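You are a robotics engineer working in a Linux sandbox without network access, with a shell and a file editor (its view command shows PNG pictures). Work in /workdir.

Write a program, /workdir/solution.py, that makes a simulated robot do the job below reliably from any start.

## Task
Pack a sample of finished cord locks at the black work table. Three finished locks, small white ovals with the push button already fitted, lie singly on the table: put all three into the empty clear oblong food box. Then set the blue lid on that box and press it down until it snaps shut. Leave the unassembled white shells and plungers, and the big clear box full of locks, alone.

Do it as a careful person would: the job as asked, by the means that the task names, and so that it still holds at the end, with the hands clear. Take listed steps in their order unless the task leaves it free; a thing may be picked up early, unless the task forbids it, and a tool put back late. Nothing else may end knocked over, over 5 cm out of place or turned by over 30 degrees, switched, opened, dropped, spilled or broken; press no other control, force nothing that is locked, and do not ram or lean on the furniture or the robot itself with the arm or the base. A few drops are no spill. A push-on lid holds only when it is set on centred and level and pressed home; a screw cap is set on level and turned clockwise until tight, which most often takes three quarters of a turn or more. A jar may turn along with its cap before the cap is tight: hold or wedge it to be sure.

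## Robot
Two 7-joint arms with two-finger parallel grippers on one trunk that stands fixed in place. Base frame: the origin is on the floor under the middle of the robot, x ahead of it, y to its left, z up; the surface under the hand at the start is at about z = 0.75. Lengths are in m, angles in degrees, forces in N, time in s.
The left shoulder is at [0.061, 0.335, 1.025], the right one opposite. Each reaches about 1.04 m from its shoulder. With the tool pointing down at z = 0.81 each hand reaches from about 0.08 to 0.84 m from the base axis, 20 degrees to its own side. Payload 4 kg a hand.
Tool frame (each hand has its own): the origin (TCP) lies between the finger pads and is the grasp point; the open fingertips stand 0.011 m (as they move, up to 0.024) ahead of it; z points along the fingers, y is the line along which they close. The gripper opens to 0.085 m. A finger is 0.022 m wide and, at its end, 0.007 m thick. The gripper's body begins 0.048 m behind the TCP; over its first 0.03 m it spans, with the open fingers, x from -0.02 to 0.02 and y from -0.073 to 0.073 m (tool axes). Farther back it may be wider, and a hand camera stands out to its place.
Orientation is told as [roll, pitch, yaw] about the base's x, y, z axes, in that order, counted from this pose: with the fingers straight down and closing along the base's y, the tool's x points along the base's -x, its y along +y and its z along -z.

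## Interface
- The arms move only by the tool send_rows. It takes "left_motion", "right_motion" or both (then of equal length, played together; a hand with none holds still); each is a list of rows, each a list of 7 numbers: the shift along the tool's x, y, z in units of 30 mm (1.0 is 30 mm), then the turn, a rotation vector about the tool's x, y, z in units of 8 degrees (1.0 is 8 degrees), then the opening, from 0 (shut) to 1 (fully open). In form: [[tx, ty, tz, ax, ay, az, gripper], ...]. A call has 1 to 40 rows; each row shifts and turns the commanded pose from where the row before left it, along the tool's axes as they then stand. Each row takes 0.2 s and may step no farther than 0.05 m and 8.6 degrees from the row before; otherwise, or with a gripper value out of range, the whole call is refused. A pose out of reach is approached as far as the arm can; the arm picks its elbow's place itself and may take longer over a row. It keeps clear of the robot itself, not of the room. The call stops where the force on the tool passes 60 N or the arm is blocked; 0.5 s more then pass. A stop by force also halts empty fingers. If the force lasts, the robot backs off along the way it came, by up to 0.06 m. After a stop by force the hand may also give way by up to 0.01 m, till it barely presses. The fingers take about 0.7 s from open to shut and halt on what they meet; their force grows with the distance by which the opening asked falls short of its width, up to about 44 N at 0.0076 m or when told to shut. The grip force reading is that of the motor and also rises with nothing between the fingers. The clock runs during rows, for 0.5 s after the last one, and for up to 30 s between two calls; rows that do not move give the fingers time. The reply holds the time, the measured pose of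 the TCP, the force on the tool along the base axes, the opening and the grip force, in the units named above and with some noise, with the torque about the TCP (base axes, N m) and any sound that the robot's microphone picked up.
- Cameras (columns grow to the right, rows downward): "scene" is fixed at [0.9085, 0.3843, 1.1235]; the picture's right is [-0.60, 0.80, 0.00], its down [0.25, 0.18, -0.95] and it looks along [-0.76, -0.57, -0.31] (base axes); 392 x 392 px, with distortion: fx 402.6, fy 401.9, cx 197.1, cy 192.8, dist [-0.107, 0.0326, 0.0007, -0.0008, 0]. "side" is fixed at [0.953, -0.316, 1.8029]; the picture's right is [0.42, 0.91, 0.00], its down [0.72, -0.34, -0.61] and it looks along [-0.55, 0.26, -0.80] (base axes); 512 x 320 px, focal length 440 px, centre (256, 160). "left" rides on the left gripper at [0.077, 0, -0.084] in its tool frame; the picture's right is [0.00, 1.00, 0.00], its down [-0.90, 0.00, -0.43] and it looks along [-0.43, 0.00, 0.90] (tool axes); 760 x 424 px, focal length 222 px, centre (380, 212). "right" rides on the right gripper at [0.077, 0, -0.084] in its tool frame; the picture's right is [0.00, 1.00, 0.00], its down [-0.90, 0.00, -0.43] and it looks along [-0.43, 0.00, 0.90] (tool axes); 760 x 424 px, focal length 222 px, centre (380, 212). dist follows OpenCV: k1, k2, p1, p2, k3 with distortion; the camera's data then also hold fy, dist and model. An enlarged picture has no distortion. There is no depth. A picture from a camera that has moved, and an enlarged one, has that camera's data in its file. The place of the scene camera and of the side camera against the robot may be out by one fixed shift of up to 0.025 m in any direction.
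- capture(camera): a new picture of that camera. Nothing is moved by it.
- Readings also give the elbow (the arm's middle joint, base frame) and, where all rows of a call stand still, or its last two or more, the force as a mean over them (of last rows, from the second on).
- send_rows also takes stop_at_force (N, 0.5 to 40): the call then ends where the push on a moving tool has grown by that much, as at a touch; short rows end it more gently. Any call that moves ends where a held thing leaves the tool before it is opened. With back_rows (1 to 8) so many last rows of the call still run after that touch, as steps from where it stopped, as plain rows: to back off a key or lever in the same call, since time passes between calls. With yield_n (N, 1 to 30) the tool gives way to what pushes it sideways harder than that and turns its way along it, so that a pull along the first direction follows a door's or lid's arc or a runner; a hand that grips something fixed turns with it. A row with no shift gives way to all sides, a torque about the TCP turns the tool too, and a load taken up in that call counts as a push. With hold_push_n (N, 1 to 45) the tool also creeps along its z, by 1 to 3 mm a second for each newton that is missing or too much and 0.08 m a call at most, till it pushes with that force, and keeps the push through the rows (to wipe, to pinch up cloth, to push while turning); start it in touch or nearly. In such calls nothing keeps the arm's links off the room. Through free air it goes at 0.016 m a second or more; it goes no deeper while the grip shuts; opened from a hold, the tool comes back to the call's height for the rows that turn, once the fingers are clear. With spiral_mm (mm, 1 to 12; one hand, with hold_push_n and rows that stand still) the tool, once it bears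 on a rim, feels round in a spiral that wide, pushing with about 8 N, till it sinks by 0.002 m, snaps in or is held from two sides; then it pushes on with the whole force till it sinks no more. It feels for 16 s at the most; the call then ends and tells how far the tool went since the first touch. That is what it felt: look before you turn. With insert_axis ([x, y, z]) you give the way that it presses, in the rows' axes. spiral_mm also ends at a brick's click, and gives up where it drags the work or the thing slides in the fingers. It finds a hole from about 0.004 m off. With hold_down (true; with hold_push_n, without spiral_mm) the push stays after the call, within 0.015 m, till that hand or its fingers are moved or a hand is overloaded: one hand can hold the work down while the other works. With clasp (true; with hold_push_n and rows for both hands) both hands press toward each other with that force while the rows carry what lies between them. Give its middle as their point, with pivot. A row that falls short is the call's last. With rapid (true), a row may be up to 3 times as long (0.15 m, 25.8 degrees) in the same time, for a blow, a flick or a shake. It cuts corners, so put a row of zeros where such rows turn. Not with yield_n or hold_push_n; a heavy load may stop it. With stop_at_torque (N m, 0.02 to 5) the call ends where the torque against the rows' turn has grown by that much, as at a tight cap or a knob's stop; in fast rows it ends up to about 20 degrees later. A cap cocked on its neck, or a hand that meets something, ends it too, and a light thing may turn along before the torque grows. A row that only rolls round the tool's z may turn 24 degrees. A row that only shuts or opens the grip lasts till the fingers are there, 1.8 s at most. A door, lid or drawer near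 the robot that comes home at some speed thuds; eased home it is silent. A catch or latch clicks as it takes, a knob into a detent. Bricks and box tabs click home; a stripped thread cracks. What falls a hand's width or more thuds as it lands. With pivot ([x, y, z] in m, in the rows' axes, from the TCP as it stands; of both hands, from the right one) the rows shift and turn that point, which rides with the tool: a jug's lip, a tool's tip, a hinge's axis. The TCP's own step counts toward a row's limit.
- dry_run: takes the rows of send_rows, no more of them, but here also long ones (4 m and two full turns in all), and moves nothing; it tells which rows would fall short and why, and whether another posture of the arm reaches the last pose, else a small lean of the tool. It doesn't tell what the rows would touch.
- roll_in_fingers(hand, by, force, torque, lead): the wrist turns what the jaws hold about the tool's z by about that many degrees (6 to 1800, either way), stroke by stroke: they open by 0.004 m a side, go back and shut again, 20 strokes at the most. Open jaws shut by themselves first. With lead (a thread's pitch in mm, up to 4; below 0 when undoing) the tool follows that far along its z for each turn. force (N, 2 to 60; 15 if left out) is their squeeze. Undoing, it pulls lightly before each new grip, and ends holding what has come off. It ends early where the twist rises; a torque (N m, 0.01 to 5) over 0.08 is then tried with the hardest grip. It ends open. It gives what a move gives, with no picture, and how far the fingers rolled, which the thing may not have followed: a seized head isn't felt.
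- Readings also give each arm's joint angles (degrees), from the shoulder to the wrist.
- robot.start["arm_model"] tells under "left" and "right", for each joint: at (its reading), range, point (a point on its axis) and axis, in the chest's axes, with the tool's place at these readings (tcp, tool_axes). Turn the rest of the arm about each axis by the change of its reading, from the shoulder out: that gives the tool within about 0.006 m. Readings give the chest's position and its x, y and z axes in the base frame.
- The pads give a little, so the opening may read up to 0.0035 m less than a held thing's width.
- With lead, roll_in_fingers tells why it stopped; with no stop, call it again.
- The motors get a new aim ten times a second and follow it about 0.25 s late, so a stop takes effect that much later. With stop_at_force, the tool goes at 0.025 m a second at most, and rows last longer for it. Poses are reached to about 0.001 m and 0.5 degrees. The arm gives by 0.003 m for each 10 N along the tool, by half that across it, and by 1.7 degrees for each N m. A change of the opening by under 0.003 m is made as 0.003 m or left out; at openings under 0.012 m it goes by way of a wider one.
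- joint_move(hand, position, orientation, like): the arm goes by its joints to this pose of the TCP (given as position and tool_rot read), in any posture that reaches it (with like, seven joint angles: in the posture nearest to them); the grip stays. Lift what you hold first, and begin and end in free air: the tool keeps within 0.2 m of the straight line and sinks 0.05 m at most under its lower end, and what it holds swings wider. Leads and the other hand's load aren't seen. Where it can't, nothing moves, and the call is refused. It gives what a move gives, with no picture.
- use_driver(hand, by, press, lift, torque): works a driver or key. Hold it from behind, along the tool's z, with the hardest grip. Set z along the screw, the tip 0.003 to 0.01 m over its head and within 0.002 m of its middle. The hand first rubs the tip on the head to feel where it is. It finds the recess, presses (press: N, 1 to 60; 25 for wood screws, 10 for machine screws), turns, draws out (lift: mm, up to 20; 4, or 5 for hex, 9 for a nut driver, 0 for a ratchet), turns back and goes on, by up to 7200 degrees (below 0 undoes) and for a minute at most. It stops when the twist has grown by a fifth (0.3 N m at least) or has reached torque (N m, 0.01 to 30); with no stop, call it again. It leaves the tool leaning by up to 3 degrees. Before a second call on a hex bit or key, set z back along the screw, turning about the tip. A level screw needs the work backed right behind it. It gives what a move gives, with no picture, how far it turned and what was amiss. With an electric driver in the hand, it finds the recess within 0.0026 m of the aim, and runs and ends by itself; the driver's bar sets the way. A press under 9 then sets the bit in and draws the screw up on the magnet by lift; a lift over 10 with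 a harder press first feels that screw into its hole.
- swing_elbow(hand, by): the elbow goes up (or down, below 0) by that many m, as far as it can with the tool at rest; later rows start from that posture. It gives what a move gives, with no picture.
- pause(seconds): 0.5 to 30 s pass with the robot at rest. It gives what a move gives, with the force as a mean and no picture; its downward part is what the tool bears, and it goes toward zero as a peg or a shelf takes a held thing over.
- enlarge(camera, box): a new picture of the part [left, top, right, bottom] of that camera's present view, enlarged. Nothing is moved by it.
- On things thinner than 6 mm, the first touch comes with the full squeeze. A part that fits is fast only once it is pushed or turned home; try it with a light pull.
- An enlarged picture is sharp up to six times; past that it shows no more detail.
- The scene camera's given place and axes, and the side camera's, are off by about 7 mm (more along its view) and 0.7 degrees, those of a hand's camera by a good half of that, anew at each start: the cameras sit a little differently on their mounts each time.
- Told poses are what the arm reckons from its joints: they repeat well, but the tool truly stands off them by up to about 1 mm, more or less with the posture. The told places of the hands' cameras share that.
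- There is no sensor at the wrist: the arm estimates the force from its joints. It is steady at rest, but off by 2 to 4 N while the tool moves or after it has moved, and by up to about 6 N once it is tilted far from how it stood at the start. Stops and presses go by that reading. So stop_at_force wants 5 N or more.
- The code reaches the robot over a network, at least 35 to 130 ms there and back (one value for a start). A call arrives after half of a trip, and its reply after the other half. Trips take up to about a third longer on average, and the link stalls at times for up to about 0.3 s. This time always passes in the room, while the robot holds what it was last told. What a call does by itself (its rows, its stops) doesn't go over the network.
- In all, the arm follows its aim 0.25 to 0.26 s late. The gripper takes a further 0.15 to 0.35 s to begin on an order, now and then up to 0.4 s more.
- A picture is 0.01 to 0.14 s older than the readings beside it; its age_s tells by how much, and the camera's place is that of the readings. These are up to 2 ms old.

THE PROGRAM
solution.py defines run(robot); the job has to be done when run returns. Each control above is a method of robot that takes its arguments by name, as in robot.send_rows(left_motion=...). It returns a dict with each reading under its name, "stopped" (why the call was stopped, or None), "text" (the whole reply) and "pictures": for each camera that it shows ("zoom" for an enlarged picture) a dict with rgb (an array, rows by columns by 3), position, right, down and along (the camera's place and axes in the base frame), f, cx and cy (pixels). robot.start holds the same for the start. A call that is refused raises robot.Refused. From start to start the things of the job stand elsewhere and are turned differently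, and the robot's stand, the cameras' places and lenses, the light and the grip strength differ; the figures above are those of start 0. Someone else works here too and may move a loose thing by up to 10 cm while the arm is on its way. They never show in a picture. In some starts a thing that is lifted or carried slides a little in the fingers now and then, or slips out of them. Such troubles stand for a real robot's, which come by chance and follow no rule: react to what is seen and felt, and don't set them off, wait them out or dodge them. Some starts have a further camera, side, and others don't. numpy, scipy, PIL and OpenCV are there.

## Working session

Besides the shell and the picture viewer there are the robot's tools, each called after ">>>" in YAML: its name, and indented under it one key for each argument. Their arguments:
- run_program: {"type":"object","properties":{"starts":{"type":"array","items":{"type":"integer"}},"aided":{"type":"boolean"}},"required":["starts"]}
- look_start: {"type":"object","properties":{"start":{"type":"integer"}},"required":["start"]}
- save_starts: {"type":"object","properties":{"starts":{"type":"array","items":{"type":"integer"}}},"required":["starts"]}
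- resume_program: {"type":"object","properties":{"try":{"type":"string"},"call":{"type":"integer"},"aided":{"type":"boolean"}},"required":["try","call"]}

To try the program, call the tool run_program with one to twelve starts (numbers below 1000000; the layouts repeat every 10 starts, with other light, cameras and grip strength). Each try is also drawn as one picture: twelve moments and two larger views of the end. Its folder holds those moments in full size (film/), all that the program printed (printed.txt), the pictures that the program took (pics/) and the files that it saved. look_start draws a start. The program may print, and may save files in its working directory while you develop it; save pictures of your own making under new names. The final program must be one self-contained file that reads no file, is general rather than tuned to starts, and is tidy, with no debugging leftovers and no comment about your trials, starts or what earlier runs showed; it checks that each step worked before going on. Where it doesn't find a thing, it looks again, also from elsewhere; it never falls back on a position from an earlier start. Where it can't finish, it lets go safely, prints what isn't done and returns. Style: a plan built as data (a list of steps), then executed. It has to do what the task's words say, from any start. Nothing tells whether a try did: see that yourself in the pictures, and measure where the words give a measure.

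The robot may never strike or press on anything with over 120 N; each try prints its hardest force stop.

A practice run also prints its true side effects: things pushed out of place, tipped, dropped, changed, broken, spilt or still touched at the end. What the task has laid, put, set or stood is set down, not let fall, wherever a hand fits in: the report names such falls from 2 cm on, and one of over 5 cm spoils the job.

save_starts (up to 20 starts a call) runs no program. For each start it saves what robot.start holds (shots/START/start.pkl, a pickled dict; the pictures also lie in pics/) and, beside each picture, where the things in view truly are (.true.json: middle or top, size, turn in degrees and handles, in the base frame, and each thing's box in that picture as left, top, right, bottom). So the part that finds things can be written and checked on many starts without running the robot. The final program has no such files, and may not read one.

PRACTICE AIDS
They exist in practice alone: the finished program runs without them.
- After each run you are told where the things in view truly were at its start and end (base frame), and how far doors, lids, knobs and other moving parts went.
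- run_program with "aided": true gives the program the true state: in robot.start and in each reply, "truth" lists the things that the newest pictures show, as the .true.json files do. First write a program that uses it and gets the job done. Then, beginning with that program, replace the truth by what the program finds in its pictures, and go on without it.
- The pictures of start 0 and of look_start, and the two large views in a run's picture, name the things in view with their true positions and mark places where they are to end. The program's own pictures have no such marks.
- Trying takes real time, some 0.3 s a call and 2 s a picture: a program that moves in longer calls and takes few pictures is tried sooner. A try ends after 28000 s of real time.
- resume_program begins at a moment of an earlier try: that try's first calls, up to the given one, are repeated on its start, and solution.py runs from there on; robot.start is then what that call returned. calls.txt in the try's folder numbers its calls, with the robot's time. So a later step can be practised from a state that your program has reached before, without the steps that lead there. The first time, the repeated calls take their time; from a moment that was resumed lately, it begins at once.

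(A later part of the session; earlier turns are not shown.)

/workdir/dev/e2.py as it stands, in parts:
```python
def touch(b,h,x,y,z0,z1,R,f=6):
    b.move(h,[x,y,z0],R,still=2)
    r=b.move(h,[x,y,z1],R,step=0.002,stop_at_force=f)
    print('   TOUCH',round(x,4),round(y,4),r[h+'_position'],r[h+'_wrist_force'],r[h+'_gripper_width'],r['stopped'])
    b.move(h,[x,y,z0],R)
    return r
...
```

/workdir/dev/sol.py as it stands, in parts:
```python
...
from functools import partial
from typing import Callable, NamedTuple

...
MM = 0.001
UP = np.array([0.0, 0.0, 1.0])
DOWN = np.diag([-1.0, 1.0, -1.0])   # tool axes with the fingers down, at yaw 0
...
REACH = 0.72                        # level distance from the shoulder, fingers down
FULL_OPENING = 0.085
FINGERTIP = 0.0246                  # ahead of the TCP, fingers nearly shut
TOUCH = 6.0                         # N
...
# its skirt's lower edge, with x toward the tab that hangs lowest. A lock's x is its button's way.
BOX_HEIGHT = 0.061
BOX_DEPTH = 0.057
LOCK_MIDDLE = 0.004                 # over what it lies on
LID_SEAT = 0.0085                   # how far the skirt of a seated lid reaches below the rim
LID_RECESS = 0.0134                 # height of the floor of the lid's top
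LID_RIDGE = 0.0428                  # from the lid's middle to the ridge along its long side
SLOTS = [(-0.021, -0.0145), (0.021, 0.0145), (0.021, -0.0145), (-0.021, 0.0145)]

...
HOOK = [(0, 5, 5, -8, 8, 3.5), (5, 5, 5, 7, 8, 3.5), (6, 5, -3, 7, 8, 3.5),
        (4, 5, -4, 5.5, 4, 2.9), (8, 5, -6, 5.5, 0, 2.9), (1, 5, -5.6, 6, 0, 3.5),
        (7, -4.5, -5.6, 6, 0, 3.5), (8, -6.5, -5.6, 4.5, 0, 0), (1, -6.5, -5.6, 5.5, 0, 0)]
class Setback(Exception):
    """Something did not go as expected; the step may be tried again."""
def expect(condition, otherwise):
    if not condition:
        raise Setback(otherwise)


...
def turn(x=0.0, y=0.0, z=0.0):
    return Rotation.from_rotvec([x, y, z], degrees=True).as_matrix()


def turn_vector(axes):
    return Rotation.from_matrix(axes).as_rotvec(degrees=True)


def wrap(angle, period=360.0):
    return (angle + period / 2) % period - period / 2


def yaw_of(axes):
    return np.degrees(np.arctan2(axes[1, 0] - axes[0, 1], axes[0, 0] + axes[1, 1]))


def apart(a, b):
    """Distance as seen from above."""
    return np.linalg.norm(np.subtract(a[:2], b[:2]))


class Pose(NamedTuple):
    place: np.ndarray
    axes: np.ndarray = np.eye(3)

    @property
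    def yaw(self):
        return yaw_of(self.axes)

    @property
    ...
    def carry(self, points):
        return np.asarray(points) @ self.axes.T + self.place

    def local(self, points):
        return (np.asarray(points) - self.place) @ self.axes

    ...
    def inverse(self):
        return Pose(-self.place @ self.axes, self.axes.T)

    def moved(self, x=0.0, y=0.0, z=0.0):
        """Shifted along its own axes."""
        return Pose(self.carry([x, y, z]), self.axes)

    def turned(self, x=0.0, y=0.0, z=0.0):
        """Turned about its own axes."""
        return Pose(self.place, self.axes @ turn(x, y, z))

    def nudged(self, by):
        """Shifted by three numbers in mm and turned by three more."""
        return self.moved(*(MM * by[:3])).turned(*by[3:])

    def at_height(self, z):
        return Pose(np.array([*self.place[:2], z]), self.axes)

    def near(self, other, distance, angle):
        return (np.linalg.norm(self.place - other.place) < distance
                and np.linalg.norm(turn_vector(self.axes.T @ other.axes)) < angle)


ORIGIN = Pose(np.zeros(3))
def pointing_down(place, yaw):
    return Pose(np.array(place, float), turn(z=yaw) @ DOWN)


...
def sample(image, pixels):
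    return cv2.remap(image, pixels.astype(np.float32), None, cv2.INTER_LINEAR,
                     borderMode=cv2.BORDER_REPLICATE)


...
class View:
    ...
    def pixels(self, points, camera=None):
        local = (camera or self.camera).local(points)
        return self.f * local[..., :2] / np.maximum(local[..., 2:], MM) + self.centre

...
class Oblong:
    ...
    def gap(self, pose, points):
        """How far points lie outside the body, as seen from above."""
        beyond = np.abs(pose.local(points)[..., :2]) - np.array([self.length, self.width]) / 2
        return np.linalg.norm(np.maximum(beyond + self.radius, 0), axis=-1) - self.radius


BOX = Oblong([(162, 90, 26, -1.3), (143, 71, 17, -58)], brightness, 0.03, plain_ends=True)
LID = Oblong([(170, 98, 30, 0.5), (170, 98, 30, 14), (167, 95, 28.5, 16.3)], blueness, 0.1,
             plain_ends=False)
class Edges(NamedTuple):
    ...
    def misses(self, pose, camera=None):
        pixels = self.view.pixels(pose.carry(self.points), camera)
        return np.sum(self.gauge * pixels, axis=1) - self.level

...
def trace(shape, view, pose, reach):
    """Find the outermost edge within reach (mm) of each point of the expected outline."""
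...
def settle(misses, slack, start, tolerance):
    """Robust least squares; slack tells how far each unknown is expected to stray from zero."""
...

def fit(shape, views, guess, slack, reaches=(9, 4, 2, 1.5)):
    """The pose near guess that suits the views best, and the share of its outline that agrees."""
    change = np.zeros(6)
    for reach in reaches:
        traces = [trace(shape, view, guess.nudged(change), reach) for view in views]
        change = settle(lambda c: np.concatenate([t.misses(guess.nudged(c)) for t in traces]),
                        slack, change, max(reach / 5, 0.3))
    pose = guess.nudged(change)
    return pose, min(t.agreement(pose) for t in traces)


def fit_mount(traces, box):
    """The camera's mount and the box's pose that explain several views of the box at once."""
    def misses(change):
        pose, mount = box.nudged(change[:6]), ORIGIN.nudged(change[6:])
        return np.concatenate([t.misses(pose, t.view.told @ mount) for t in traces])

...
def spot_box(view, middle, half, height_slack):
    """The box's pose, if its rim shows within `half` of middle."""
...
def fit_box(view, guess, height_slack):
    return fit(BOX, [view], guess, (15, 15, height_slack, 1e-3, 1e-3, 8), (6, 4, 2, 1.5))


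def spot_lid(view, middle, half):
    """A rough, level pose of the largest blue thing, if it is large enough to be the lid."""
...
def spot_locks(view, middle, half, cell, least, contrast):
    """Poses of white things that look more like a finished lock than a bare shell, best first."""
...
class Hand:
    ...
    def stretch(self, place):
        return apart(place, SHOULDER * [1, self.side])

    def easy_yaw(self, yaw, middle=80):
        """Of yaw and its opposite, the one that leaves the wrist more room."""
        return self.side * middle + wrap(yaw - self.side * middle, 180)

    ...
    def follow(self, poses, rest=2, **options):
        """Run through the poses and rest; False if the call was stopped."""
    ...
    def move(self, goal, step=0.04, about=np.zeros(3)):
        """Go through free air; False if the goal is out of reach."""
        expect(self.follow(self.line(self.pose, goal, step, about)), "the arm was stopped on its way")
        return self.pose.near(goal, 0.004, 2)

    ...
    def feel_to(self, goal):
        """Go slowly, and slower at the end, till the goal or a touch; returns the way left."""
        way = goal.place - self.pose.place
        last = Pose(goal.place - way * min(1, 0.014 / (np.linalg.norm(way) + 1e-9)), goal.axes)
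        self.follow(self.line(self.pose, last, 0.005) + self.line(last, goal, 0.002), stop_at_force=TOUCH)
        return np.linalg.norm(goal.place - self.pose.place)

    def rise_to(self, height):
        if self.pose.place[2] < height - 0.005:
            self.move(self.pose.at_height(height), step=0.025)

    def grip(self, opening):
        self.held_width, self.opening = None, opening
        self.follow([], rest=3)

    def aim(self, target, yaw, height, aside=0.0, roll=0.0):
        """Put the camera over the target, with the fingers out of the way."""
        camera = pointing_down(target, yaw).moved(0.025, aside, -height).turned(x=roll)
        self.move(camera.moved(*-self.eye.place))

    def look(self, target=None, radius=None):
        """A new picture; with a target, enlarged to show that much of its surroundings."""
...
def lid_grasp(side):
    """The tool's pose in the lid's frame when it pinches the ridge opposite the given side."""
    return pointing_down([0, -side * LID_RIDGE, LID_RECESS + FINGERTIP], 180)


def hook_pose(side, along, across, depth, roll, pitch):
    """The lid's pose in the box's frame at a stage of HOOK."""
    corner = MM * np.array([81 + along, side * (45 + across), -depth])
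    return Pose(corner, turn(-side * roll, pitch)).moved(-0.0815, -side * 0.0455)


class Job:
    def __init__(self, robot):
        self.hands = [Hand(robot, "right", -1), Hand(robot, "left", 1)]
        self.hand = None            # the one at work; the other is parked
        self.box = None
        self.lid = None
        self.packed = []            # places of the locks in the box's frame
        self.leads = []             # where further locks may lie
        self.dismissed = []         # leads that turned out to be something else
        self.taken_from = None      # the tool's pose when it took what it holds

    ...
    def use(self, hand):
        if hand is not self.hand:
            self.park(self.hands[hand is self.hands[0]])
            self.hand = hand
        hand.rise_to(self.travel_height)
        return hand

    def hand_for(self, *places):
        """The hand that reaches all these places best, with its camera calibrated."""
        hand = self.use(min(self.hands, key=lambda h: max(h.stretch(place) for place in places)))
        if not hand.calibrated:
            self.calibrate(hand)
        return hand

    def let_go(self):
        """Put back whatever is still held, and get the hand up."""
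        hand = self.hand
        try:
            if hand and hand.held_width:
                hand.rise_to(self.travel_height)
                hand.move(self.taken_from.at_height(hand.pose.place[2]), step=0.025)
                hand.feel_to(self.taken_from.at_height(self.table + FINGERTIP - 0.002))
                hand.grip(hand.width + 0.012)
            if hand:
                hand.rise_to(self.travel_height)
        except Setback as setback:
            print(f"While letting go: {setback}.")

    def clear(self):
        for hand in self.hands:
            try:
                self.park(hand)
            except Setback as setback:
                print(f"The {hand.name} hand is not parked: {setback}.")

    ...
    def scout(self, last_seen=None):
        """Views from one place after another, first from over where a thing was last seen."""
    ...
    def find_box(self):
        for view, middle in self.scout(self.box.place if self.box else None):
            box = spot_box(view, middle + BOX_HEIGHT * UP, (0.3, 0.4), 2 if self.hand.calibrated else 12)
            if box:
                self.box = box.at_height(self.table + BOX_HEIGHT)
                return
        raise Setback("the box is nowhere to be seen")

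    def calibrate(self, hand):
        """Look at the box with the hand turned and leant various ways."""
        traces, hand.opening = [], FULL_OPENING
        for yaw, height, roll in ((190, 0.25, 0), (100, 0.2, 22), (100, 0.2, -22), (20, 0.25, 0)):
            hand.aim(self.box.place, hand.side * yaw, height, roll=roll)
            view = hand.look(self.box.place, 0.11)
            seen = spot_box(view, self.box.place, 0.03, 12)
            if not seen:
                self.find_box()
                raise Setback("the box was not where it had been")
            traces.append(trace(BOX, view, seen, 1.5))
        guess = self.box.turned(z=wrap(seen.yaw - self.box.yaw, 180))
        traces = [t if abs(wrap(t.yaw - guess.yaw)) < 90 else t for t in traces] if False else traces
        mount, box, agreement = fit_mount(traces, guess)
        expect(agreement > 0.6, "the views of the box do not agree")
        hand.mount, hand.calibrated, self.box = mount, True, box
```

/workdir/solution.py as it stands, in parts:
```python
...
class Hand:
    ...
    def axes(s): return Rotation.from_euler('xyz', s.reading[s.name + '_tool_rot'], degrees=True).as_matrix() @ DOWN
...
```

```bash
cd /workdir; python3 - <<'E'
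s=open('dev/sol.py').read()
i=s.index("    def calibrate(self, hand):")
s=s[:i]+'''    def calibrate(self, hand):
        """Look at the box with the hand turned and leant in various ways."""
        traces, hand.opening = [], FULL_OPENING
        for yaw, height, roll in ((190, 0.25, 0), (100, 0.2, 22), (100, 0.2, -22), (20, 0.25, 0)):
            hand.aim(self.box.place, hand.side * yaw, height, roll=roll)
            view = hand.look(self.box.place, 0.11)
            seen = spot_box(view, self.box.place, 0.03, 12)
            expect(seen, "the box is not where it was")
            traces.append(trace(BOX, view, seen.facing(self.box.yaw), 1.5))
        mount, box, agreement = fit_mount(traces, self.box)
        expect(agreement > 0.6, "the views of the box do not agree")
        hand.mount, hand.calibrated, self.box = mount, True, box

    def watch_box(self, approach):
        """Make an approach that depends on the box's pose, till the box is seen to be there."""
        hand = self.hand
        for _ in range(4):
            approach()
            view = hand.look(self.box.place, 0.1)
            box, agreement = fit_box(view, self.box, 0.3)
            if agreement < 0.7:
                box = spot_box(hand.look(), self.box.place, 0.13, 0.3)
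            if not box:
                hand.rise_to(self.travel_height + 0.15)
                box = spot_box(hand.look(), self.box.place, 0.15, 0.3)
            expect(box, "the box is not where it was")
            before, self.box = self.box, box.facing(self.box.yaw)
            if agreement >= 0.7 and self.box.near(before, 0.008, 5):
                return view
        raise Setback("the box does not show clearly")

    # ------------------------------------------------------------ the locks

    def look_into_box(self, yaw):
        hand = self.use(self.hand)
        if not hand.calibrated:
            self.calibrate(hand)
        view = self.watch_box(lambda: hand.aim(self.box.place, yaw, 0.2))
        floor = self.box.moved(z=LOCK_MIDDLE - BOX_DEPTH).place
        locks = spot_locks(view, floor, 0.07, 0.6 * MM, 0.7, 1.0)
        self.packed = [self.box.local(lock.place) for lock in locks if BOX.gap(self.box, lock.place) < -0.012]

    def box_holds(self, number):
        """Whether that many locks show in the box; glare may hide one from one side."""
        first = self.hand.easy_yaw(self.hand.yaw, 110)
        for yaw in (first, self.hand.easy_yaw(first + 90, 110)):
            try:
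                self.look_into_box(yaw)
            except Setback:
                self.find_box()
                self.look_into_box(yaw)
            if len(self.packed) >= number:
                return True
        return False

    def follow_leads(self):
        """Look closely at each lead till one is a finished lock; returns it and that view."""
        while self.leads:
            self.leads.sort(key=lambda lead: lead[1] * self.hand.side < 0)
            lead = self.leads.pop(0)
            hand = self.hand_for(lead, self.box.place)
            hand.aim(lead, hand.side * 25, 0.21)
            view = hand.look(lead, 0.06)
            locks = spot_locks(view, lead, 0.025, 0.5 * MM, 0.75, 1.1)
            if locks:
                return locks[0], view
            self.dismissed.append(lead)
        return None

    def find_lock(self):
        found = self.follow_leads()
        if found:
            return found
        for view, middle in self.scout(self.last_lock):
            locks = spot_locks(view, middle + LOCK_MIDDLE * UP, (0.35, 0.45), 1.5 * MM, 0.75, 1.3)
            self.leads = [place for place, _ in locks
                          if BOX.gap(self.box, place) > -0.008
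                          and min(hand.stretch(place) for hand in self.hands) < REACH
                          and all(apart(place, other) > 0.012 for other in self.dismissed)]
            del self.leads[LOCKS - len(self.packed):]
            found = self.follow_leads()
            if found:
                return found
        self.dismissed = []
        raise Setback("no further finished lock is to be seen")

    def lock_grasp(self, lock, view):
        """A grasp with bare table under the fingers, and where to come down clear of the box."""
        def lightness(points):
            return sample(view.rgb, view.pixels(points)[None]).max(-1)

        def grid(xs, ys, z):
            return np.array([[x, s * y, z] for x in xs for y in ys for s in (1, -1)])

        def cost(choice):
            twist, shift = choice
            entry = grasp(twist).moved(x=shift)
            clutter = np.mean(lightness(entry.carry(tips)) > 1.6 * bare_table)
            overlap = max(0.0, 0.003 - BOX.gap(self.box, entry.carry(knuckles)).min())
            return overlap / 0.002 + 10 * clutter + abs(shift) / 0.03 + abs(twist) / 90

        def grasp(twist):
            place = [*lock.place[:2], self.table + FINGERTIP + 0.0004]
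            return pointing_down(place, self.hand.easy_yaw(lock.yaw + twist))

        tips = grid(np.linspace(-0.012, 0.012, 7), (0.018, 0.022, 0.026), 0.02)
        knuckles = grid((-0.015, 0.015), np.linspace(0, 0.046, 4), 0)
        bare_table = np.percentile(lightness([lock.turned(z=a).carry([0.022, 0, 0]) for a in range(0, 360, 10)]), 30)
        twist, shift = min(product((0, 20, -20, 90), np.arange(-6, 7) * 0.004), key=cost)
        return grasp(twist).moved(x=np.clip(shift, -0.003, 0.003)), grasp(twist).moved(x=shift)

    def pick_lock(self):
        lock, view = self.find_lock()
        hand, self.last_lock = self.hand, lock.place
        grasp, entry = self.lock_grasp(lock, view)
        hand.opening = 0.037
        hand.reach(entry.at_height(self.travel_height))
        short = hand.feel_to(entry)
        expect(short < 0.03, "something is in the way of the fingers")
        if short > 0.002:
            hand.move(hand.pose.moved(z=-0.002))
        if apart(entry.place, grasp.place) > MM:
            hand.feel_to(grasp.at_height(hand.pose.place[2]))
        hand.grip(0.012)
        expect(0.016 < hand.width < 0.028, "the fingers missed the lock")
        hand.held_width, self.taken_from = 0.015, hand.pose
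        hand.move(entry.at_height(self.travel_height), step=0.02)

    def place_lock(self):
        hand = self.hand
        slot = max(SLOTS, key=lambda s: min((apart(s, other) for other in self.packed), default=1))

        def goal():
            place = self.box.carry([*slot, FINGERTIP - BOX_DEPTH - 0.002])
            return pointing_down(place, hand.easy_yaw(self.box.yaw + 90, 90))

        try:
            self.watch_box(lambda: hand.reach(goal().at_height(self.travel_height)))
        finally:
            self.last_lock = hand.pose.place
        hand.reach(goal().at_height(self.travel_height - 0.02))
        expect(hand.feel_to(goal()) < 0.018, "the lock met something on its way into the box")
        hand.grip(hand.width + 0.008)
        hand.rise_to(self.travel_height)
        self.last_lock = None

    def pack_lock(self):
        self.pick_lock()
        self.place_lock()

    # ------------------------------------------------------------ the lid

    def measure_lid(self, rough):
        """The lid's full pose from two close views, or None if it is not about there."""
        hand = self.hand_for(rough.place, self.box.place)
        hand.opening = FULL_OPENING
        views, blobs = [], []
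        for aside in (0.06, -0.06):
            hand.aim(rough.place, hand.easy_yaw(rough.yaw, 100), 0.23, aside)
            views.append(hand.look(rough.place, 0.125))
            blobs.append(spot_lid(views[-1], rough.place, 0.2))
            if not blobs[-1]:
                return None
        middle = crossing([view.camera.place for view in views], [blob.place for blob in blobs])
        for roll, pitch in ((0, 0), (25, 0), (-25, 0), (0, 20), (0, -20)):
            guess = Pose(middle, blobs[0].axes).turned(roll, pitch).moved(z=-0.009)
            lid, agreement = fit(LID, views, guess, (20, 20, 20, 25, 25, 15), (20, 12, 6, 3, 1.5))
            if agreement > 0.7:
                return lid
        return None

    def find_lid(self):
        lid = self.lid and self.measure_lid(self.lid)
        views = self.scout(self.lid.place if self.lid else None)
        while not lid:
            view, middle = next(views, (None, None))
            expect(view, "the lid is nowhere to be seen")
            rough = spot_lid(view, middle + 0.017 * UP, (0.35, 0.45))
            lid = rough and self.measure_lid(rough)
        if lid.place[2] < self.table + 0.009:
            expect(lid.tilt > 1.3 or lid.place[2] > self.table + 0.0025, "the lid lies upside down")
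            self.lid = lid if lid.axes[2, 0] > 0 else lid.turned(z=180)   # the tab props its end up
            self.lid_home = lid.place
        else:
            self.lid = lid.facing(self.lid.yaw) if self.lid else lid

    def lid_is_seated(self):
        self.find_lid()
        seat = self.box.moved(z=-LID_SEAT).place
        return abs(self.lid.place[2] - seat[2]) < 0.003 and self.lid.tilt < 1.5

    def seat(self):
        """The box's frame, turned so that its x is where the lid's tab is to go."""
        return self.box.facing(self.hand.easy_yaw(self.box.yaw, 100) + 180)

    def lid_side(self):
        """The side of the lid that is to lie away from the fingers."""
        def merit(side):
            if self.lid.place[2] > self.table + 0.04:
                support = -BOX.gap(self.box, self.lid.carry([0, -side * 0.034, 0]))
            else:
                support = BOX.gap(self.box, self.lid.carry([0, -side * 0.08, 0])) - 0.005
            homeward = self.lid_home is not None and side * self.seat().local(self.lid_home)[1] > 0
            return min(support, 0.004), homeward

        return max((1, -1), key=merit)

    def pick_lid(self, side):
        hand, grasp = self.hand, self.lid @ lid_grasp(side)
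        hand.opening = 0.026
        above = grasp.moved(z=-0.03)
        hand.reach(above.at_height(max(self.travel_height, above.place[2])))
        hand.reach(above, step=0.02)
        expect(hand.feel_to(grasp.moved(z=0.004)) < 0.007, "the fingers did not get astride the lid's ridge")
        hand.grip(0.0)
        expect(0.008 < hand.width < 0.015, "the fingers missed the lid's ridge")
        hand.held_width, self.taken_from = 0.006, hand.pose
        lifted = hand.pose.at_height(max(self.table + 0.125, hand.pose.place[2] + 0.03))
        gaps = BOX.gap(self.box, self.lid.carry(LID.rings[0]))
        if self.lid.place[2] < self.table + 0.04 and gaps.min() < 0.012:
            away = (self.lid.carry(LID.rings[0][gaps.argmin()]) - self.box.place) * [1, 1, 0]
            lifted = Pose(lifted.place + 0.035 * away / np.linalg.norm(away), lifted.axes)
        hand.move(lifted, step=0.012)

    def lid_in_hand(self, side):
        """The held lid's pose in the tool's frame."""
        hand, ridge = self.hand, Pose(np.array([0, -side * LID_RIDGE, LID_RECESS]))
        self.lid, agreement = fit(LID, [hand.look()], hand.pose @ lid_grasp(side).inverse(),
                                  (10, 1, 1, 5, 8, 3), (14, 7, 3, 1.5), ridge)
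        expect(agreement > 0.6, "the lid sits badly in the fingers")
        return hand.pose.inverse() @ self.lid

    def hook_lid(self, side):
        """Bring the held lid over the box and hook it on; False if it was stopped by a touch."""
        hand, held = self.hand, self.lid_in_hand(side)

        def bring(lid):
            self.lid = lid
            hand.reach(lid @ held.inverse(), step=0.03, about=held.place)

        self.watch_box(lambda: bring(self.seat().moved(-0.04, side * 0.11, 0.028)))
        stages = np.vstack([np.linspace(a[1:], b[1:], b[0] + 1)[1:] for a, b in zip(HOOK, HOOK[1:])])
        start = self.seat() @ hook_pose(side, *HOOK[0][1:])
        bring(start.moved(z=0.016))
        held = self.lid_in_hand(side)
        bring(start)
        poses = [self.seat() @ hook_pose(side, *stage) @ held.inverse() for stage in stages]
        return hand.follow(poses, rest=0, stop_at_force=TOUCH)

    def set_lid(self):
        self.find_lid()
        hand, side = self.hand, self.lid_side()
        self.pick_lid(side)
        for _ in range(2):
            if self.hook_lid(side):
                hand.grip(0.026)
                hand.rise_to(self.travel_height + 0.02)
                return
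            hand.rise_to(self.travel_height + 0.01)
        raise Setback("the lid caught on the rim")

    def snapped(self):
        return any("snap" in sound for hand in self.hands for sound in hand.sounds)

    def press_lid(self):
        hand = self.hand
        hand.opening = 0.0
        for along, force in ((0, 30), (0.04, 40), (-0.04, 40)):
            top = pointing_down(self.lid.carry([along, 0, LID_RECESS + FINGERTIP]),
                                hand.easy_yaw(self.lid.yaw, 100))
            hand.reach(top.moved(z=-0.02))
            expect(0.002 < hand.feel_to(top.moved(z=0.008)) < 0.011, "the lid's top is not where it was")
            hand.follow([], rest=12, hold_push_n=force)
            hand.rise_to(self.travel_height + 0.03)
            if self.snapped():
                return

    def lid_is_shut(self):
        return self.lid_is_seated() and self.snapped()


# ---------------------------------------------------------------- the plan

class Step(NamedTuple):
    what: str
    act: Callable
    worked: Callable
    tries: int


PLAN = [
    Step("find the food box", Job.find_box, partial(Job.box_holds, number=0), 3),
    *[Step(f"put lock {number} of {LOCKS} into the box", Job.pack_lock,
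           partial(Job.box_holds, number=number), 7) for number in range(1, LOCKS + 1)],
    Step("set the lid on the box", Job.set_lid, Job.lid_is_seated, 7),
    Step("press the lid shut", Job.press_lid, Job.lid_is_shut, 3),
]


def attempt(robot, job, action):
    try:
        return action(job)
    except (Setback, robot.Refused) as setback:
        print(f"  Setback: {setback}.")
        job.let_go()
        return False


def run(robot):
    job = Job(robot)
    for done, step in enumerate(PLAN):
        print(f"Step: {step.what}.")
        for _ in range(step.tries):
            attempt(robot, job, step.act)
            if attempt(robot, job, step.worked):
                break
        else:
            print("Not done: " + "; ".join(left.what for left in PLAN[done:]) + ".")
            break
    else:
        print("Done: the locks are in the box and its lid has snapped shut.")
    job.clear()
'''
s=s.replace('''    def near(self, other''','''    def facing(self, yaw):
        """Itself or its half turn, whichever points nearer to that yaw."""
        return self if abs(wrap(self.yaw - yaw)) <= 90 else self.turned(z=180)

    def near(self, other''')
s=s.replace('''class Pose(NamedTuple):''','''def crossing(eyes, marks):
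    """The point nearest to the lines from the eyes through the marks."""
    ways = [(mark - eye) / np.linalg.norm(mark - eye) for eye, mark in zip(eyes, marks)]
    across = [np.eye(3) - np.outer(way, way) for way in ways]
    return np.linalg.lstsq(sum(across), sum(a @ eye for a, eye in zip(across, eyes)))[0]


class Pose(NamedTuple):''')
s=s.replace("from typing import","from itertools import product\nfrom typing import")
s=s.replace("BOX_HEIGHT = 0.061\n","LOCKS = 3\nBOX_HEIGHT = 0.061\n")
s=s.replace('''        self.lid = None
''','''        self.lid = None
        self.lid_home = None        # where the lid last lay on the table
        self.last_lock = None       # where a lock was when it got away
''')
s=s.replace('''def fit(shape, views, guess, slack, reaches=(9, 4, 2, 1.5)):
    """The pose near guess that suits the views best, and the share of its outline that agrees."""
    change = np.zeros(6)
    for reach in reaches:
        traces = [trace(shape, view, guess.nudged(change), reach) for view in views]
        change = settle(lambda c: np.concatenate([t.misses(guess.nudged(c)) for t in traces]),
                        slack, change, max(reach / 5, 0.3))
    pose = guess.nudged(change)
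    return pose, min(t.agreement(pose) for t in traces)
''','''def fit(shape, views, guess, slack, reaches, pivot=ORIGIN):
    """The pose near guess that suits the views best, and the share of its outline that agrees."""
    def pose(change):
        return (guess @ pivot).nudged(change) @ pivot.inverse()

    best = np.zeros(6)
    for reach in reaches:
        traces = [trace(shape, view, pose(best), reach) for view in views]
        best = settle(lambda change: np.concatenate([t.misses(pose(change)) for t in traces]),
                      slack, best, max(reach / 5, 0.3))
    return pose(best), min(t.agreement(pose(best)) for t in traces)
''')
s=s.replace('''                hand.grip(hand.width + 0.012)
            if hand:
                hand.rise_to''','''            if hand:
                hand.grip(min(hand.width + 0.012, FULL_OPENING))
                hand.rise_to''')
open('dev/sol.py','w').write(s)
E
cat > dev/trace.py <<'E'


# ======== dev tracing (not part of the final program)
import time as _t, pickle as _pk
np.set_printoptions(precision=4, suppress=True, linewidth=200)
_TR = {'truth': None, 'views': []}
def _fmt(p):
    if p is None: return 'None'
    v = turn_vector(turn(z=-p.yaw) @ p.axes)
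    return '%s yaw %.1f roll %.1f pitch %.1f' % (p.place, p.yaw, v[0], v[1])
def _true(*names):
    return [(o['name'][:8], o['centre'], o.get('yaw'), o.get('tilt')) for o in (_TR['truth'] or []) if o['name'] in names]
class _Robot:
    def __init__(s, r): s._r = r; s.start = r.start; s.Refused = r.Refused
    def send_rows(s, **k):
        r = s._r.send_rows(**k); h = 'left' if 'left_motion' in k else 'right'
        opt = {a: b for a, b in k.items() if not a.endswith('_motion')}
        heard = [l for l in r['text'].splitlines() if l.startswith('heard')]
        if _VERBOSE or r['stopped'] or heard:
            print('    t%.1f %s n%d' % (r['time_s'], h[0], len(k[h + '_motion'])), r[h + '_position'], r[h + '_tool_rot'], 'F', r[h + '_wrist_force'], 'w', r[h + '_gripper_width'], opt or '', (r['stopped'] or '')[:70], heard or '')
        return r
    def capture(s, **k): r = s._r.capture(**k); _TR['truth'] = r.get('truth'); return r
    def enlarge(s, **k): r = s._r.enlarge(**k); _TR['truth'] = r.get('truth'); return r
_VERBOSE = False
def _wrap(owner, name, after):
    f = getattr(owner, name)
    def g(*a, **k):
        r = f(*a, **k); after(r, *a, **k); return r
    setattr(owner, name, g)
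_wrap(Job, 'calibrate', lambda r, j, h: print('   calib', h.name, h.mount.place * 1000, turn_vector(h.mount.axes), 'box', _fmt(j.box), _true('lidded box')))
_wrap(Job, 'watch_box', lambda r, j, a: print('   box', _fmt(j.box), _true('lidded box')))
_wrap(Job, 'look_into_box', lambda r, j, y: print('   packed', np.round(j.packed, 3).tolist(), _true('finished cord lock')))
_wrap(Job, 'lock_grasp', lambda r, j, l, v: print('   lock', _fmt(l), 'grasp yaw %.0f' % yaw_of(r[0].axes @ DOWN), 'entry', r[1].place - l.place, _true('finished cord lock')))
_wrap(Job, 'find_lid', lambda r, j: print('   lid', _fmt(j.lid), _true('lid', 'lidded box')))
_wrap(Job, 'lid_in_hand', lambda r, j, s: print('   held', s, _fmt(lid_grasp(s) @ r), 'world', _fmt(j.lid), _true('lid')))
_wrap(Hand, 'feel_to', lambda r, h, g: print('   felt %.1f mm short' % (r * 1000), 't', h.reading['time_s'], h.pose.place, h.reading[h.name + '_wrist_force']))
_wrap(Hand, 'grip', lambda r, h, o: print('   grip %.3f ->' % o, h.width, h.reading[h.name + '_grip_force'], h.reading[h.name + '_wrist_force']))
def _keep(r, h, *a, **k):
    _TR['views'].append(dict(rgb=r.rgb.astype(np.uint8), told=tuple(r.told), camera=tuple(r.camera), f=r.f, centre=r.centre, gap=r.finger_gap, tool=tuple(h.pose), hand=h.name, t=h.reading['time_s'], truth=_TR['truth']))
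_wrap(Hand, 'look', _keep)
_run = run
def run(robot):
    try: _run(_Robot(robot))
    finally: _pk.dump(_TR['views'], open('views.pkl', 'wb'))
E
cat dev/sol.py dev/trace.py | sed 's/^_VERBOSE = False/_VERBOSE = True/' > solution.py; python3 -c "import solution"; df -h /workdir | tail -1
```

```text
/dev/vda        252G  1.8G   80G   3% /
```

>>> run_program:
  starts: [0]
  aided: true

```text
start 0: the program ran to its end; ended at 201 s after 101 calls; force stops 0; side effects: none; picture: runs/014_start0/film.png
truly, at the start (base frame, m): finished cord lock middle [0.58, 0.03, 0.754], turned 90.0 degrees; lidded box middle [0.381, -0.09, 0.78], turned -170.0 degrees; finished cord lock middle [0.44, -0.23, 0.754], turned 90.0 degrees; finished cord lock middle [0.36, -0.21, 0.754], turned 90.0 degrees; cord lock button middle [0.447, -0.23, 0.754], slid to -0.0 (shut 0.0, open 0.004); bench scale tare button middle [0.584, -0.185, 0.769], slid to -0.0 (shut 0.0, open 0.002); cord lock button middle [0.367, -0.21, 0.754], slid to -0.0 (shut 0.0, open 0.004); parts scoop middle [0.648, -0.262, 0.771], turned -180.0 degrees; lid middle [0.46, 0.121, 0.763], turned 90.0 degrees; spring stock bag middle [0.622, -0.445, 0.761]; bench scale middle [0.67, -0.13, 0.759], turned -90.0 degrees; cord lock button middle [0.587, 0.03, 0.754], slid to -0.0 (shut 0.0, open 0.004); shell stock bag middle [0.619, -0.551, 0.766]; clear cup middle [0.755, -0.465, 0.785], turned 90.0 degrees; purple cord bag middle [0.826, -0.317, 0.785]; long lilac cord middle [0.826, -0.314, 0.782]
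truly, at the end (base frame, m): finished cord lock middle [0.4, -0.108, 0.758], turned -169.0 degrees; lidded box middle [0.379, -0.097, 0.78], turned -170.0 degrees; finished cord lock middle [0.395, -0.078, 0.758], turned 9.0 degrees; finished cord lock middle [0.359, -0.114, 0.758], turned 10.0 degrees; lid middle [0.379, -0.097, 0.809], turned -170.0 degrees; spring stock bag middle [0.622, -0.445, 0.761]; shell stock bag middle [0.619, -0.551, 0.766]; bench scale tare button middle [0.584, -0.185, 0.769], slid to -0.0 (shut 0.0, open 0.002)
truly, parts that move: cord lock button slides from 0 (shut) to 4 (open) mm: -0 at the start, -0 to -0 on the way, -0 at the end; bench scale tare button slides from 0 (shut) to 2 (open) mm: -0 at the start, -0 to -0 on the way, -0 at the end; work lamp switch slides from 0 (shut) to 2 (open) mm: -0 at the start, -0 to -0 on the way, -0 at the end
l n16 [0.3354, -0.0318, 0.878] [0.3, 0.3, -171.3] F [-0.4, 0.3, -0.1] w 0.0119   
   box [ 0.3853 -0.0908  0.8122] yaw 8.9 roll -0.0 pitch -0.0 [('lidded b', [0.385, -0.09, 0.78], -171.0, 0)]
    t158.1 l n6 [0.3978, -0.1183, 0.8914] [8.4, -3.8, -171.2] F [-2.2, -0.9, 0.6] w 0.0119   
   held 1 [ 0.0003 -0.0006  0.0002] yaw -0.4 roll 0.2 pitch -0.2 world [ 0.3897 -0.0829  0.8479] yaw 8.7 roll -8.2 pitch 3.5 [('lid', [0.389, -0.081, 0.856], -171.0, 9)]
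    t159.4 l n3 [0.3973, -0.1203, 0.8743] [8.3, -3.8, -171.2] F [0.8, -1.5, 1.0] w 0.0119   
    t168.0 l n40 [0.3861, -0.14, 0.8448] [0.1, 0.0, -170.4] F [-1.6, -0.2, 0.7] w 0.0119 {'stop_at_force': 6.0}  
    t169.7 l n3 [0.3862, -0.14, 0.8448] [0.1, 0.0, -170.4] F [-1.3, -0.2, 1.3] w 0.0257   
   grip 0.026 -> 0.0257 0.1 [-1.3, -0.2, 1.3]
    t171.1 l n4 [0.3859, -0.1396, 0.8918] [0.1, 0.0, -170.4] F [-1.1, -0.6, 0.0] w 0.0257   
    t176.3 l n22 [0.3319, 0.4199, 1.0498] [-0.2, 0.3, 44.9] F [-0.5, -0.2, 0.8] w 0.0257   
    t180.8 r n19 [0.3472, -0.1523, 0.9772] [0.0, 0.1, -171.3] F [0.4, -0.4, -0.1] w 0.0851   
    t182.6 r n5 [0.3279, -0.0337, 0.9775] [0.0, 0.0, -170.8] F [0.6, -0.3, -0.5] w 0.0851   
   lid [ 0.3783 -0.0981  0.8022] yaw 9.7 roll -0.0 pitch -0.2 [('lidded b', [0.378, -0.098, 0.78], -171.0, 0), ('lid', [0.378, -0.098, 0.811], -170.0, 0)]
Step: press the lid shut.
    t184.6 r n6 [0.3782, -0.099, 0.8609] [0.0, -0.4, -170.5] F [0.9, -1.5, -0.6] w 0.0   
    t186.8 r n12 [0.3778, -0.098, 0.8388] [0.2, 0.3, -170.5] F [-0.3, -0.5, -0.1] w 0.0 {'stop_at_force': 6.0} stopped in row 8 (right hand): the force on the tool changed by as muc 
   felt 6.6 mm short t 186.8 [ 0.3778 -0.098   0.8388] [-0.3, -0.5, -0.1]
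    t189.8 r n12 [0.3785, -0.0975, 0.8369] [0.2, 0.5, -170.5] F [-3.1, -4.1, 29.0] w 0.0 {'hold_push_n': 30}  ['heard: snap']
    t191.5 r n5 [0.3776, -0.0981, 0.8886] [0.2, 0.3, -170.1] F [0.7, -1.1, 0.3] w 0.0   
    t193.1 r n5 [0.3375, -0.1664, 0.9484] [-0.3, 0.0, -170.5] F [1.2, -1.4, -1.5] w 0.0851   
    t195.0 r n6 [0.3162, -0.0475, 0.9481] [0.3, 0.1, -170.5] F [1.2, -1.6, -1.1] w 0.0851   
   lid [ 0.3788 -0.0977  0.8011] yaw 9.6 roll 0.2 pitch -0.2 [('lidded b', [0.379, -0.097, 0.78], -170.0, 0), ('lid', [0.379, -0.097, 0.809], -170.0, 0)]
Done: the locks are in the box and its lid has snapped shut.
    t199.7 r n19 [0.3318, -0.4208, 1.0496] [0.0, 0.4, -44.8] F [0.3, -1.2, -1.4] w 0.0851   
    t200.9 l n3 [0.3302, 0.4205, 1.0511] [-0.2, 0.3, 44.9] F [-0.1, 0.5, 0.2] w 0.0257
```

```bash
cd /workdir; grep -v "^    t" runs/014_start0/printed.txt | cut -c1-260; grep "stopped\|heard" runs/014_start0/printed.txt | cut -c1-200
```

```text
Step: find the food box.
   calib right [-1.7681  0.1462 -1.6403] [ 0.4739  0.3554 -0.1707] box [ 0.3812 -0.0906  0.8108] yaw 9.6 roll -0.0 pitch 0.0 [('lidded b', [0.381, -0.09, 0.78], -170.0, 0)]
   box [ 0.3814 -0.0907  0.8107] yaw 9.6 roll -0.0 pitch 0.0 [('lidded b', [0.381, -0.09, 0.78], -170.0, 0)]
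   packed [] [('finished', [0.58, 0.03, 0.754], 90.0, 90), ('finished', [0.44, -0.23, 0.754], 90.0, 90), ('finished', [0.36, -0.21, 0.754], 90.0, 90)]
Step: put lock 1 of 3 into the box.
   lock [ 0.3605 -0.211   0.7537] yaw 0.0 roll 0.0 pitch 0.0 grasp yaw 0 entry [0.    0.    0.021] [('finished', [0.58, 0.03, 0.754], 90.0, 90), ('finished', [0.44, -0.23, 0.754], 90.0, 90), ('finished', [0.36, -0.21, 0.754], 90.0, 90)]
   felt 0.8 mm short t 36.4 [ 0.3612 -0.211   0.7743] [-0.2, -1.0, -0.5]
   grip 0.012 -> 0.0241 44.3 [-0.2, -1.0, -0.1]
   box [ 0.3811 -0.0901  0.8104] yaw 9.6 roll -0.0 pitch 0.0 [('lidded b', [0.381, -0.09, 0.78], -170.0, 0)]
   felt 2.4 mm short t 49.7 [ 0.3632 -0.1077  0.7784] [0.5, -1.8, 3.7]
   grip 0.032 -> 0.0323 0.1 [0.2, -1.8, 1.7]
   box [ 0.3775 -0.0922  0.8106] yaw 9.7 roll -0.0 pitch 0.0 [('lidded b', [0.377, -0.092, 0.78], -170.0, 0)]
   packed [[-0.021, -0.013, -0.053]] [('finished', [0.58, 0.03, 0.754], 90.0, 90), ('finished', [0.44, -0.23, 0.754], 90.0, 90), ('finished', [0.359, -0.108, 0.758], 10.0, 90)]
Step: put lock 2 of 3 into the box.
   lock [ 0.4405 -0.2305  0.7537] yaw 0.0 roll 0.0 pitch 0.0 grasp yaw 0 entry [0.     0.     0.0209] [('finished', [0.58, 0.03, 0.754], 90.0, 90), ('finished', [0.44, -0.23, 0.754], 90.0, 90), ('finished', [0.359, -0.108, 0.758], 10.0, 90)]
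   felt 0.2 mm short t 65.5 [ 0.4405 -0.2306  0.7744] [-0.1, -1.2, 0.3]
   grip 0.012 -> 0.0241 43.7 [0.0, -1.2, 0.3]
   box [ 0.3773 -0.0915  0.8104] yaw 9.9 roll -0.0 pitch 0.0 [('lidded b', [0.377, -0.092, 0.78], -170.0, 0)]
   felt 2.7 mm short t 78.4 [ 0.3952 -0.0725  0.7784] [-0.2, -0.8, 0.9]
   grip 0.032 -> 0.0323 0.0 [-0.2, -0.9, 0.2]
   box [ 0.3808 -0.0903  0.8104] yaw 10.3 roll -0.0 pitch 0.0 [('lidded b', [0.381, -0.09, 0.78], -170.0, 0)]
   packed [[-0.021, -0.014, -0.053], [0.019, 0.016, -0.053]] [('finished', [0.58, 0.03, 0.754], 90.0, 90), ('finished', [0.396, -0.071, 0.758], 10.0, 90), ('finished', [0.362, -0.106, 0.758], 10.0, 90)]
Step: put lock 3 of 3 into the box.
   calib left [-0.8633 -0.8474  1.8146] [-0.3571  0.5553 -0.0754] box [ 0.381  -0.0908  0.8122] yaw 10.2 roll -0.0 pitch -0.0 [('lidded b', [0.381, -0.09, 0.78], -170.0, 0)]
   lock [0.5805 0.029  0.7537] yaw 0.0 roll 0.0 pitch 0.0 grasp yaw 0 entry [0.     0.     0.0225] [('finished', [0.58, 0.03, 0.754], 90.0, 90), ('finished', [0.396, -0.071, 0.758], 10.0, 90), ('finished', [0.362, -0.106, 0.758], 10.0, 90)]
   felt 0.8 mm short t 113.7 [0.5799 0.0285 0.7759] [-0.5, 0.3, 2.7]
   grip 0.012 -> 0.0241 43.7 [-0.8, -0.2, 0.8]
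   box [ 0.3812 -0.0918  0.8121] yaw 10.1 roll -0.0 pitch -0.0 [('lidded b', [0.381, -0.09, 0.78], -170.0, 0)]
   felt 2.0 mm short t 127.3 [ 0.4052 -0.1028  0.7795] [-0.6, -0.6, 3.4]
   grip 0.032 -> 0.0323 0.0 [-0.9, -0.5, 3.8]
   box [ 0.3856 -0.0914  0.8121] yaw 8.7 roll -0.0 pitch -0.0 [('lidded b', [0.385, -0.09, 0.78], -171.0, 0)]
   packed [[-0.023, -0.014, -0.053], [0.019, -0.014, -0.053], [0.019, 0.016, -0.053]] [('finished', [0.406, -0.101, 0.758], -169.0, 90), ('finished', [0.401, -0.072, 0.758], 9.0, 90), ('finished', [0.365, -0.107, 0.758], 9.0, 90)]
Step: set the lid on the box.
   lid [0.4607 0.1192 0.7565] yaw -90.0 roll -0.1 pitch -3.3 [('lidded b', [0.385, -0.09, 0.78], -171.0, 0), ('lid', [0.46, 0.121, 0.763], 90.0, 3)]
   felt 2.1 mm short t 148.1 [0.4185 0.1212 0.7925] [-1.5, 0.8, 2.4]
   grip 0.000 -> 0.0119 43.8 [-1.2, 0.6, 2.0]
   held 1 [0.0008 0.0004 0.0003] yaw -0.0 roll 0.4 pitch 0.0 world [0.462  0.1179 0.8378] yaw -90.0 roll 0.6 pitch -3.2 [('lid', [0.461, 0.12, 0.845], 90.0, 3)]
   box [ 0.3853 -0.0908  0.8122] yaw 8.9 roll -0.0 pitch -0.0 [('lidded b', [0.385, -0.09, 0.78], -171.0, 0)]
   held 1 [ 0.0003 -0.0006  0.0002] yaw -0.4 roll 0.2 pitch -0.2 world [ 0.3897 -0.0829  0.8479] yaw 8.7 roll -8.2 pitch 3.5 [('lid', [0.389, -0.081, 0.856], -171.0, 9)]
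   grip 0.026 -> 0.0257 0.1 [-1.3, -0.2, 1.3]
   lid [ 0.3783 -0.0981  0.8022] yaw 9.7 roll -0.0 pitch -0.2 [('lidded b', [0.378, -0.098, 0.78], -171.0, 0), ('lid', [0.378, -0.098, 0.811], -170.0, 0)]
Step: press the lid shut.
   felt 6.6 mm short t 186.8 [ 0.3778 -0.098   0.8388] [-0.3, -0.5, -0.1]
   lid [ 0.3788 -0.0977  0.8011] yaw 9.6 roll 0.2 pitch -0.2 [('lidded b', [0.379, -0.097, 0.78], -170.0, 0), ('lid', [0.379, -0.097, 0.809], -170.0, 0)]
Done: the locks are in the box and its lid has snapped shut.
    t78.4 r n21 [0.3952, -0.0725, 0.7784] [0.2, 0.1, -80.1] F [-0.2, -0.8, 0.9] w 0.0241 {'stop_at_force': 6.0} stopped in row 20 (right hand): the force on the tool changed by as mu 
    t148.1 l n14 [0.4185, 0.1212, 0.7925] [-0.2, 3.3, 90.0] F [-1.5, 0.8, 2.4] w 0.0257 {'stop_at_force': 6.0} stopped in row 13 (left hand): the force on the tool changed by as muc 
    t186.8 r n12 [0.3778, -0.098, 0.8388] [0.2, 0.3, -170.5] F [-0.3, -0.5, -0.1] w 0.0 {'stop_at_force': 6.0} stopped in row 8 (right hand): the force on the tool changed by as muc 
    t189.8 r n12 [0.3785, -0.0975, 0.8369] [0.2, 0.5, -170.5] F [-3.1, -4.1, 29.0] w 0.0 {'hold_push_n': 30}  ['heard: snap']
```

View /workdir/runs/014_start0/film.png

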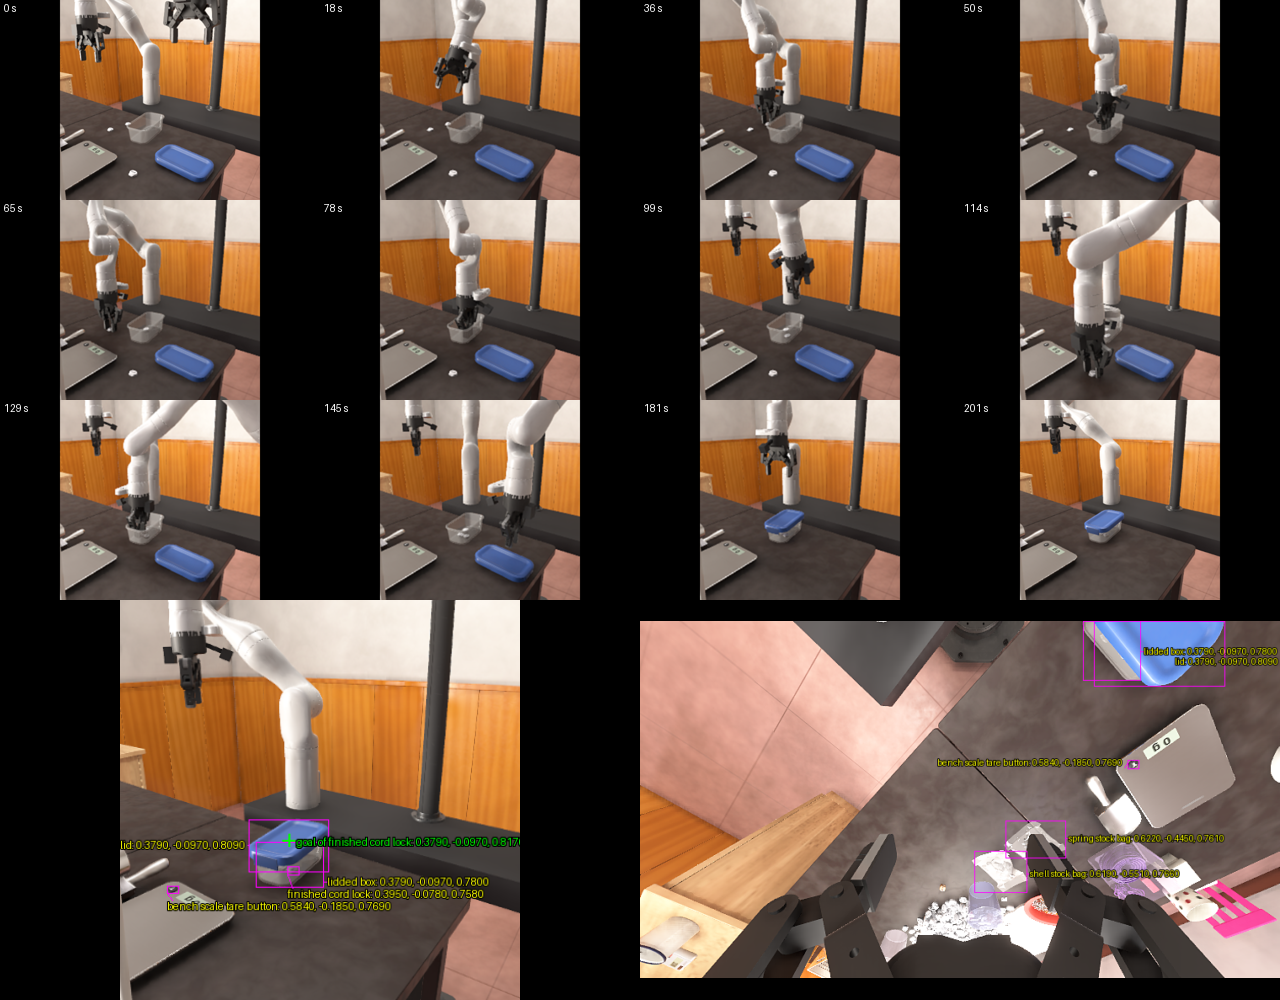

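```bash
cd /workdir; python3 - <<'E'
s=open('dev/sol.py').read()
s=s.replace("SLOTS = [(-0.021, -0.0145), (0.021, 0.0145), (0.021, -0.0145), (-0.021, 0.0145)]","SLOTS = [(-0.019, -0.0145), (0.019, 0.0145), (0.019, -0.0145), (-0.019, 0.0145)]")
s=s.replace('''            place = self.box.carry([*slot, FINGERTIP - BOX_DEPTH - 0.002])
            return pointing_down(place, hand.easy_yaw(self.box.yaw + 90, 90))
''','''            """Leaning toward the box's middle keeps the knuckles off the rim."""
            spot = self.box.moved(*slot, -BOX_DEPTH - 0.001).turned(y=-6 * np.sign(slot[0]))
            return spot @ pointing_down(FINGERTIP * UP, hand.easy_yaw(self.box.yaw + 90, 90) - self.box.yaw)
''')
s=s.replace('''        """The hand that reaches all these places best, with its camera calibrated."""
        hand = self.use(min(self.hands, key=lambda h: max(h.stretch(place) for place in places)))
''','''        """A hand that reaches all these places well, with its camera calibrated."""
        def effort(hand):
            stretch = max(hand.stretch(place) for place in places)
            return stretch - 0.13 * (hand is self.hand and stretch < REACH - 0.1)

        hand = self.use(min(self.hands, key=effort))
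''')
s=s.replace("np.linspace(0, 0.046, 4)","np.linspace(0, 0.058, 5)")
open('dev/sol.py','w').write(s)
t=open('dev/trace.py').read()
t=t.replace("_TR = {","""_log = open('trace.txt', 'w'); _print = print
def print(*a):
    _print(*a, file=_log, flush=True)
    if not str(a[0]).startswith('   ') and not str(a[0]).startswith('Step'): _print(*a)
_TR = {""").replace("_VERBOSE = False","_VERBOSE = True")
open('dev/trace.py','w').write(t)
E
cat > build.sh <<'E'
#!/bin/bash
cd /workdir
if [ "$1" = final ]; then cp dev/sol.py solution.py; else cat dev/sol.py dev/trace.py "$@" > solution.py; fi
mkdir -p /tmp/chk && cd /tmp/chk && cp /workdir/solution.py . && python3 -c "import solution" && echo built
E
chmod +x build.sh; ./build.sh
```

```text
built
```

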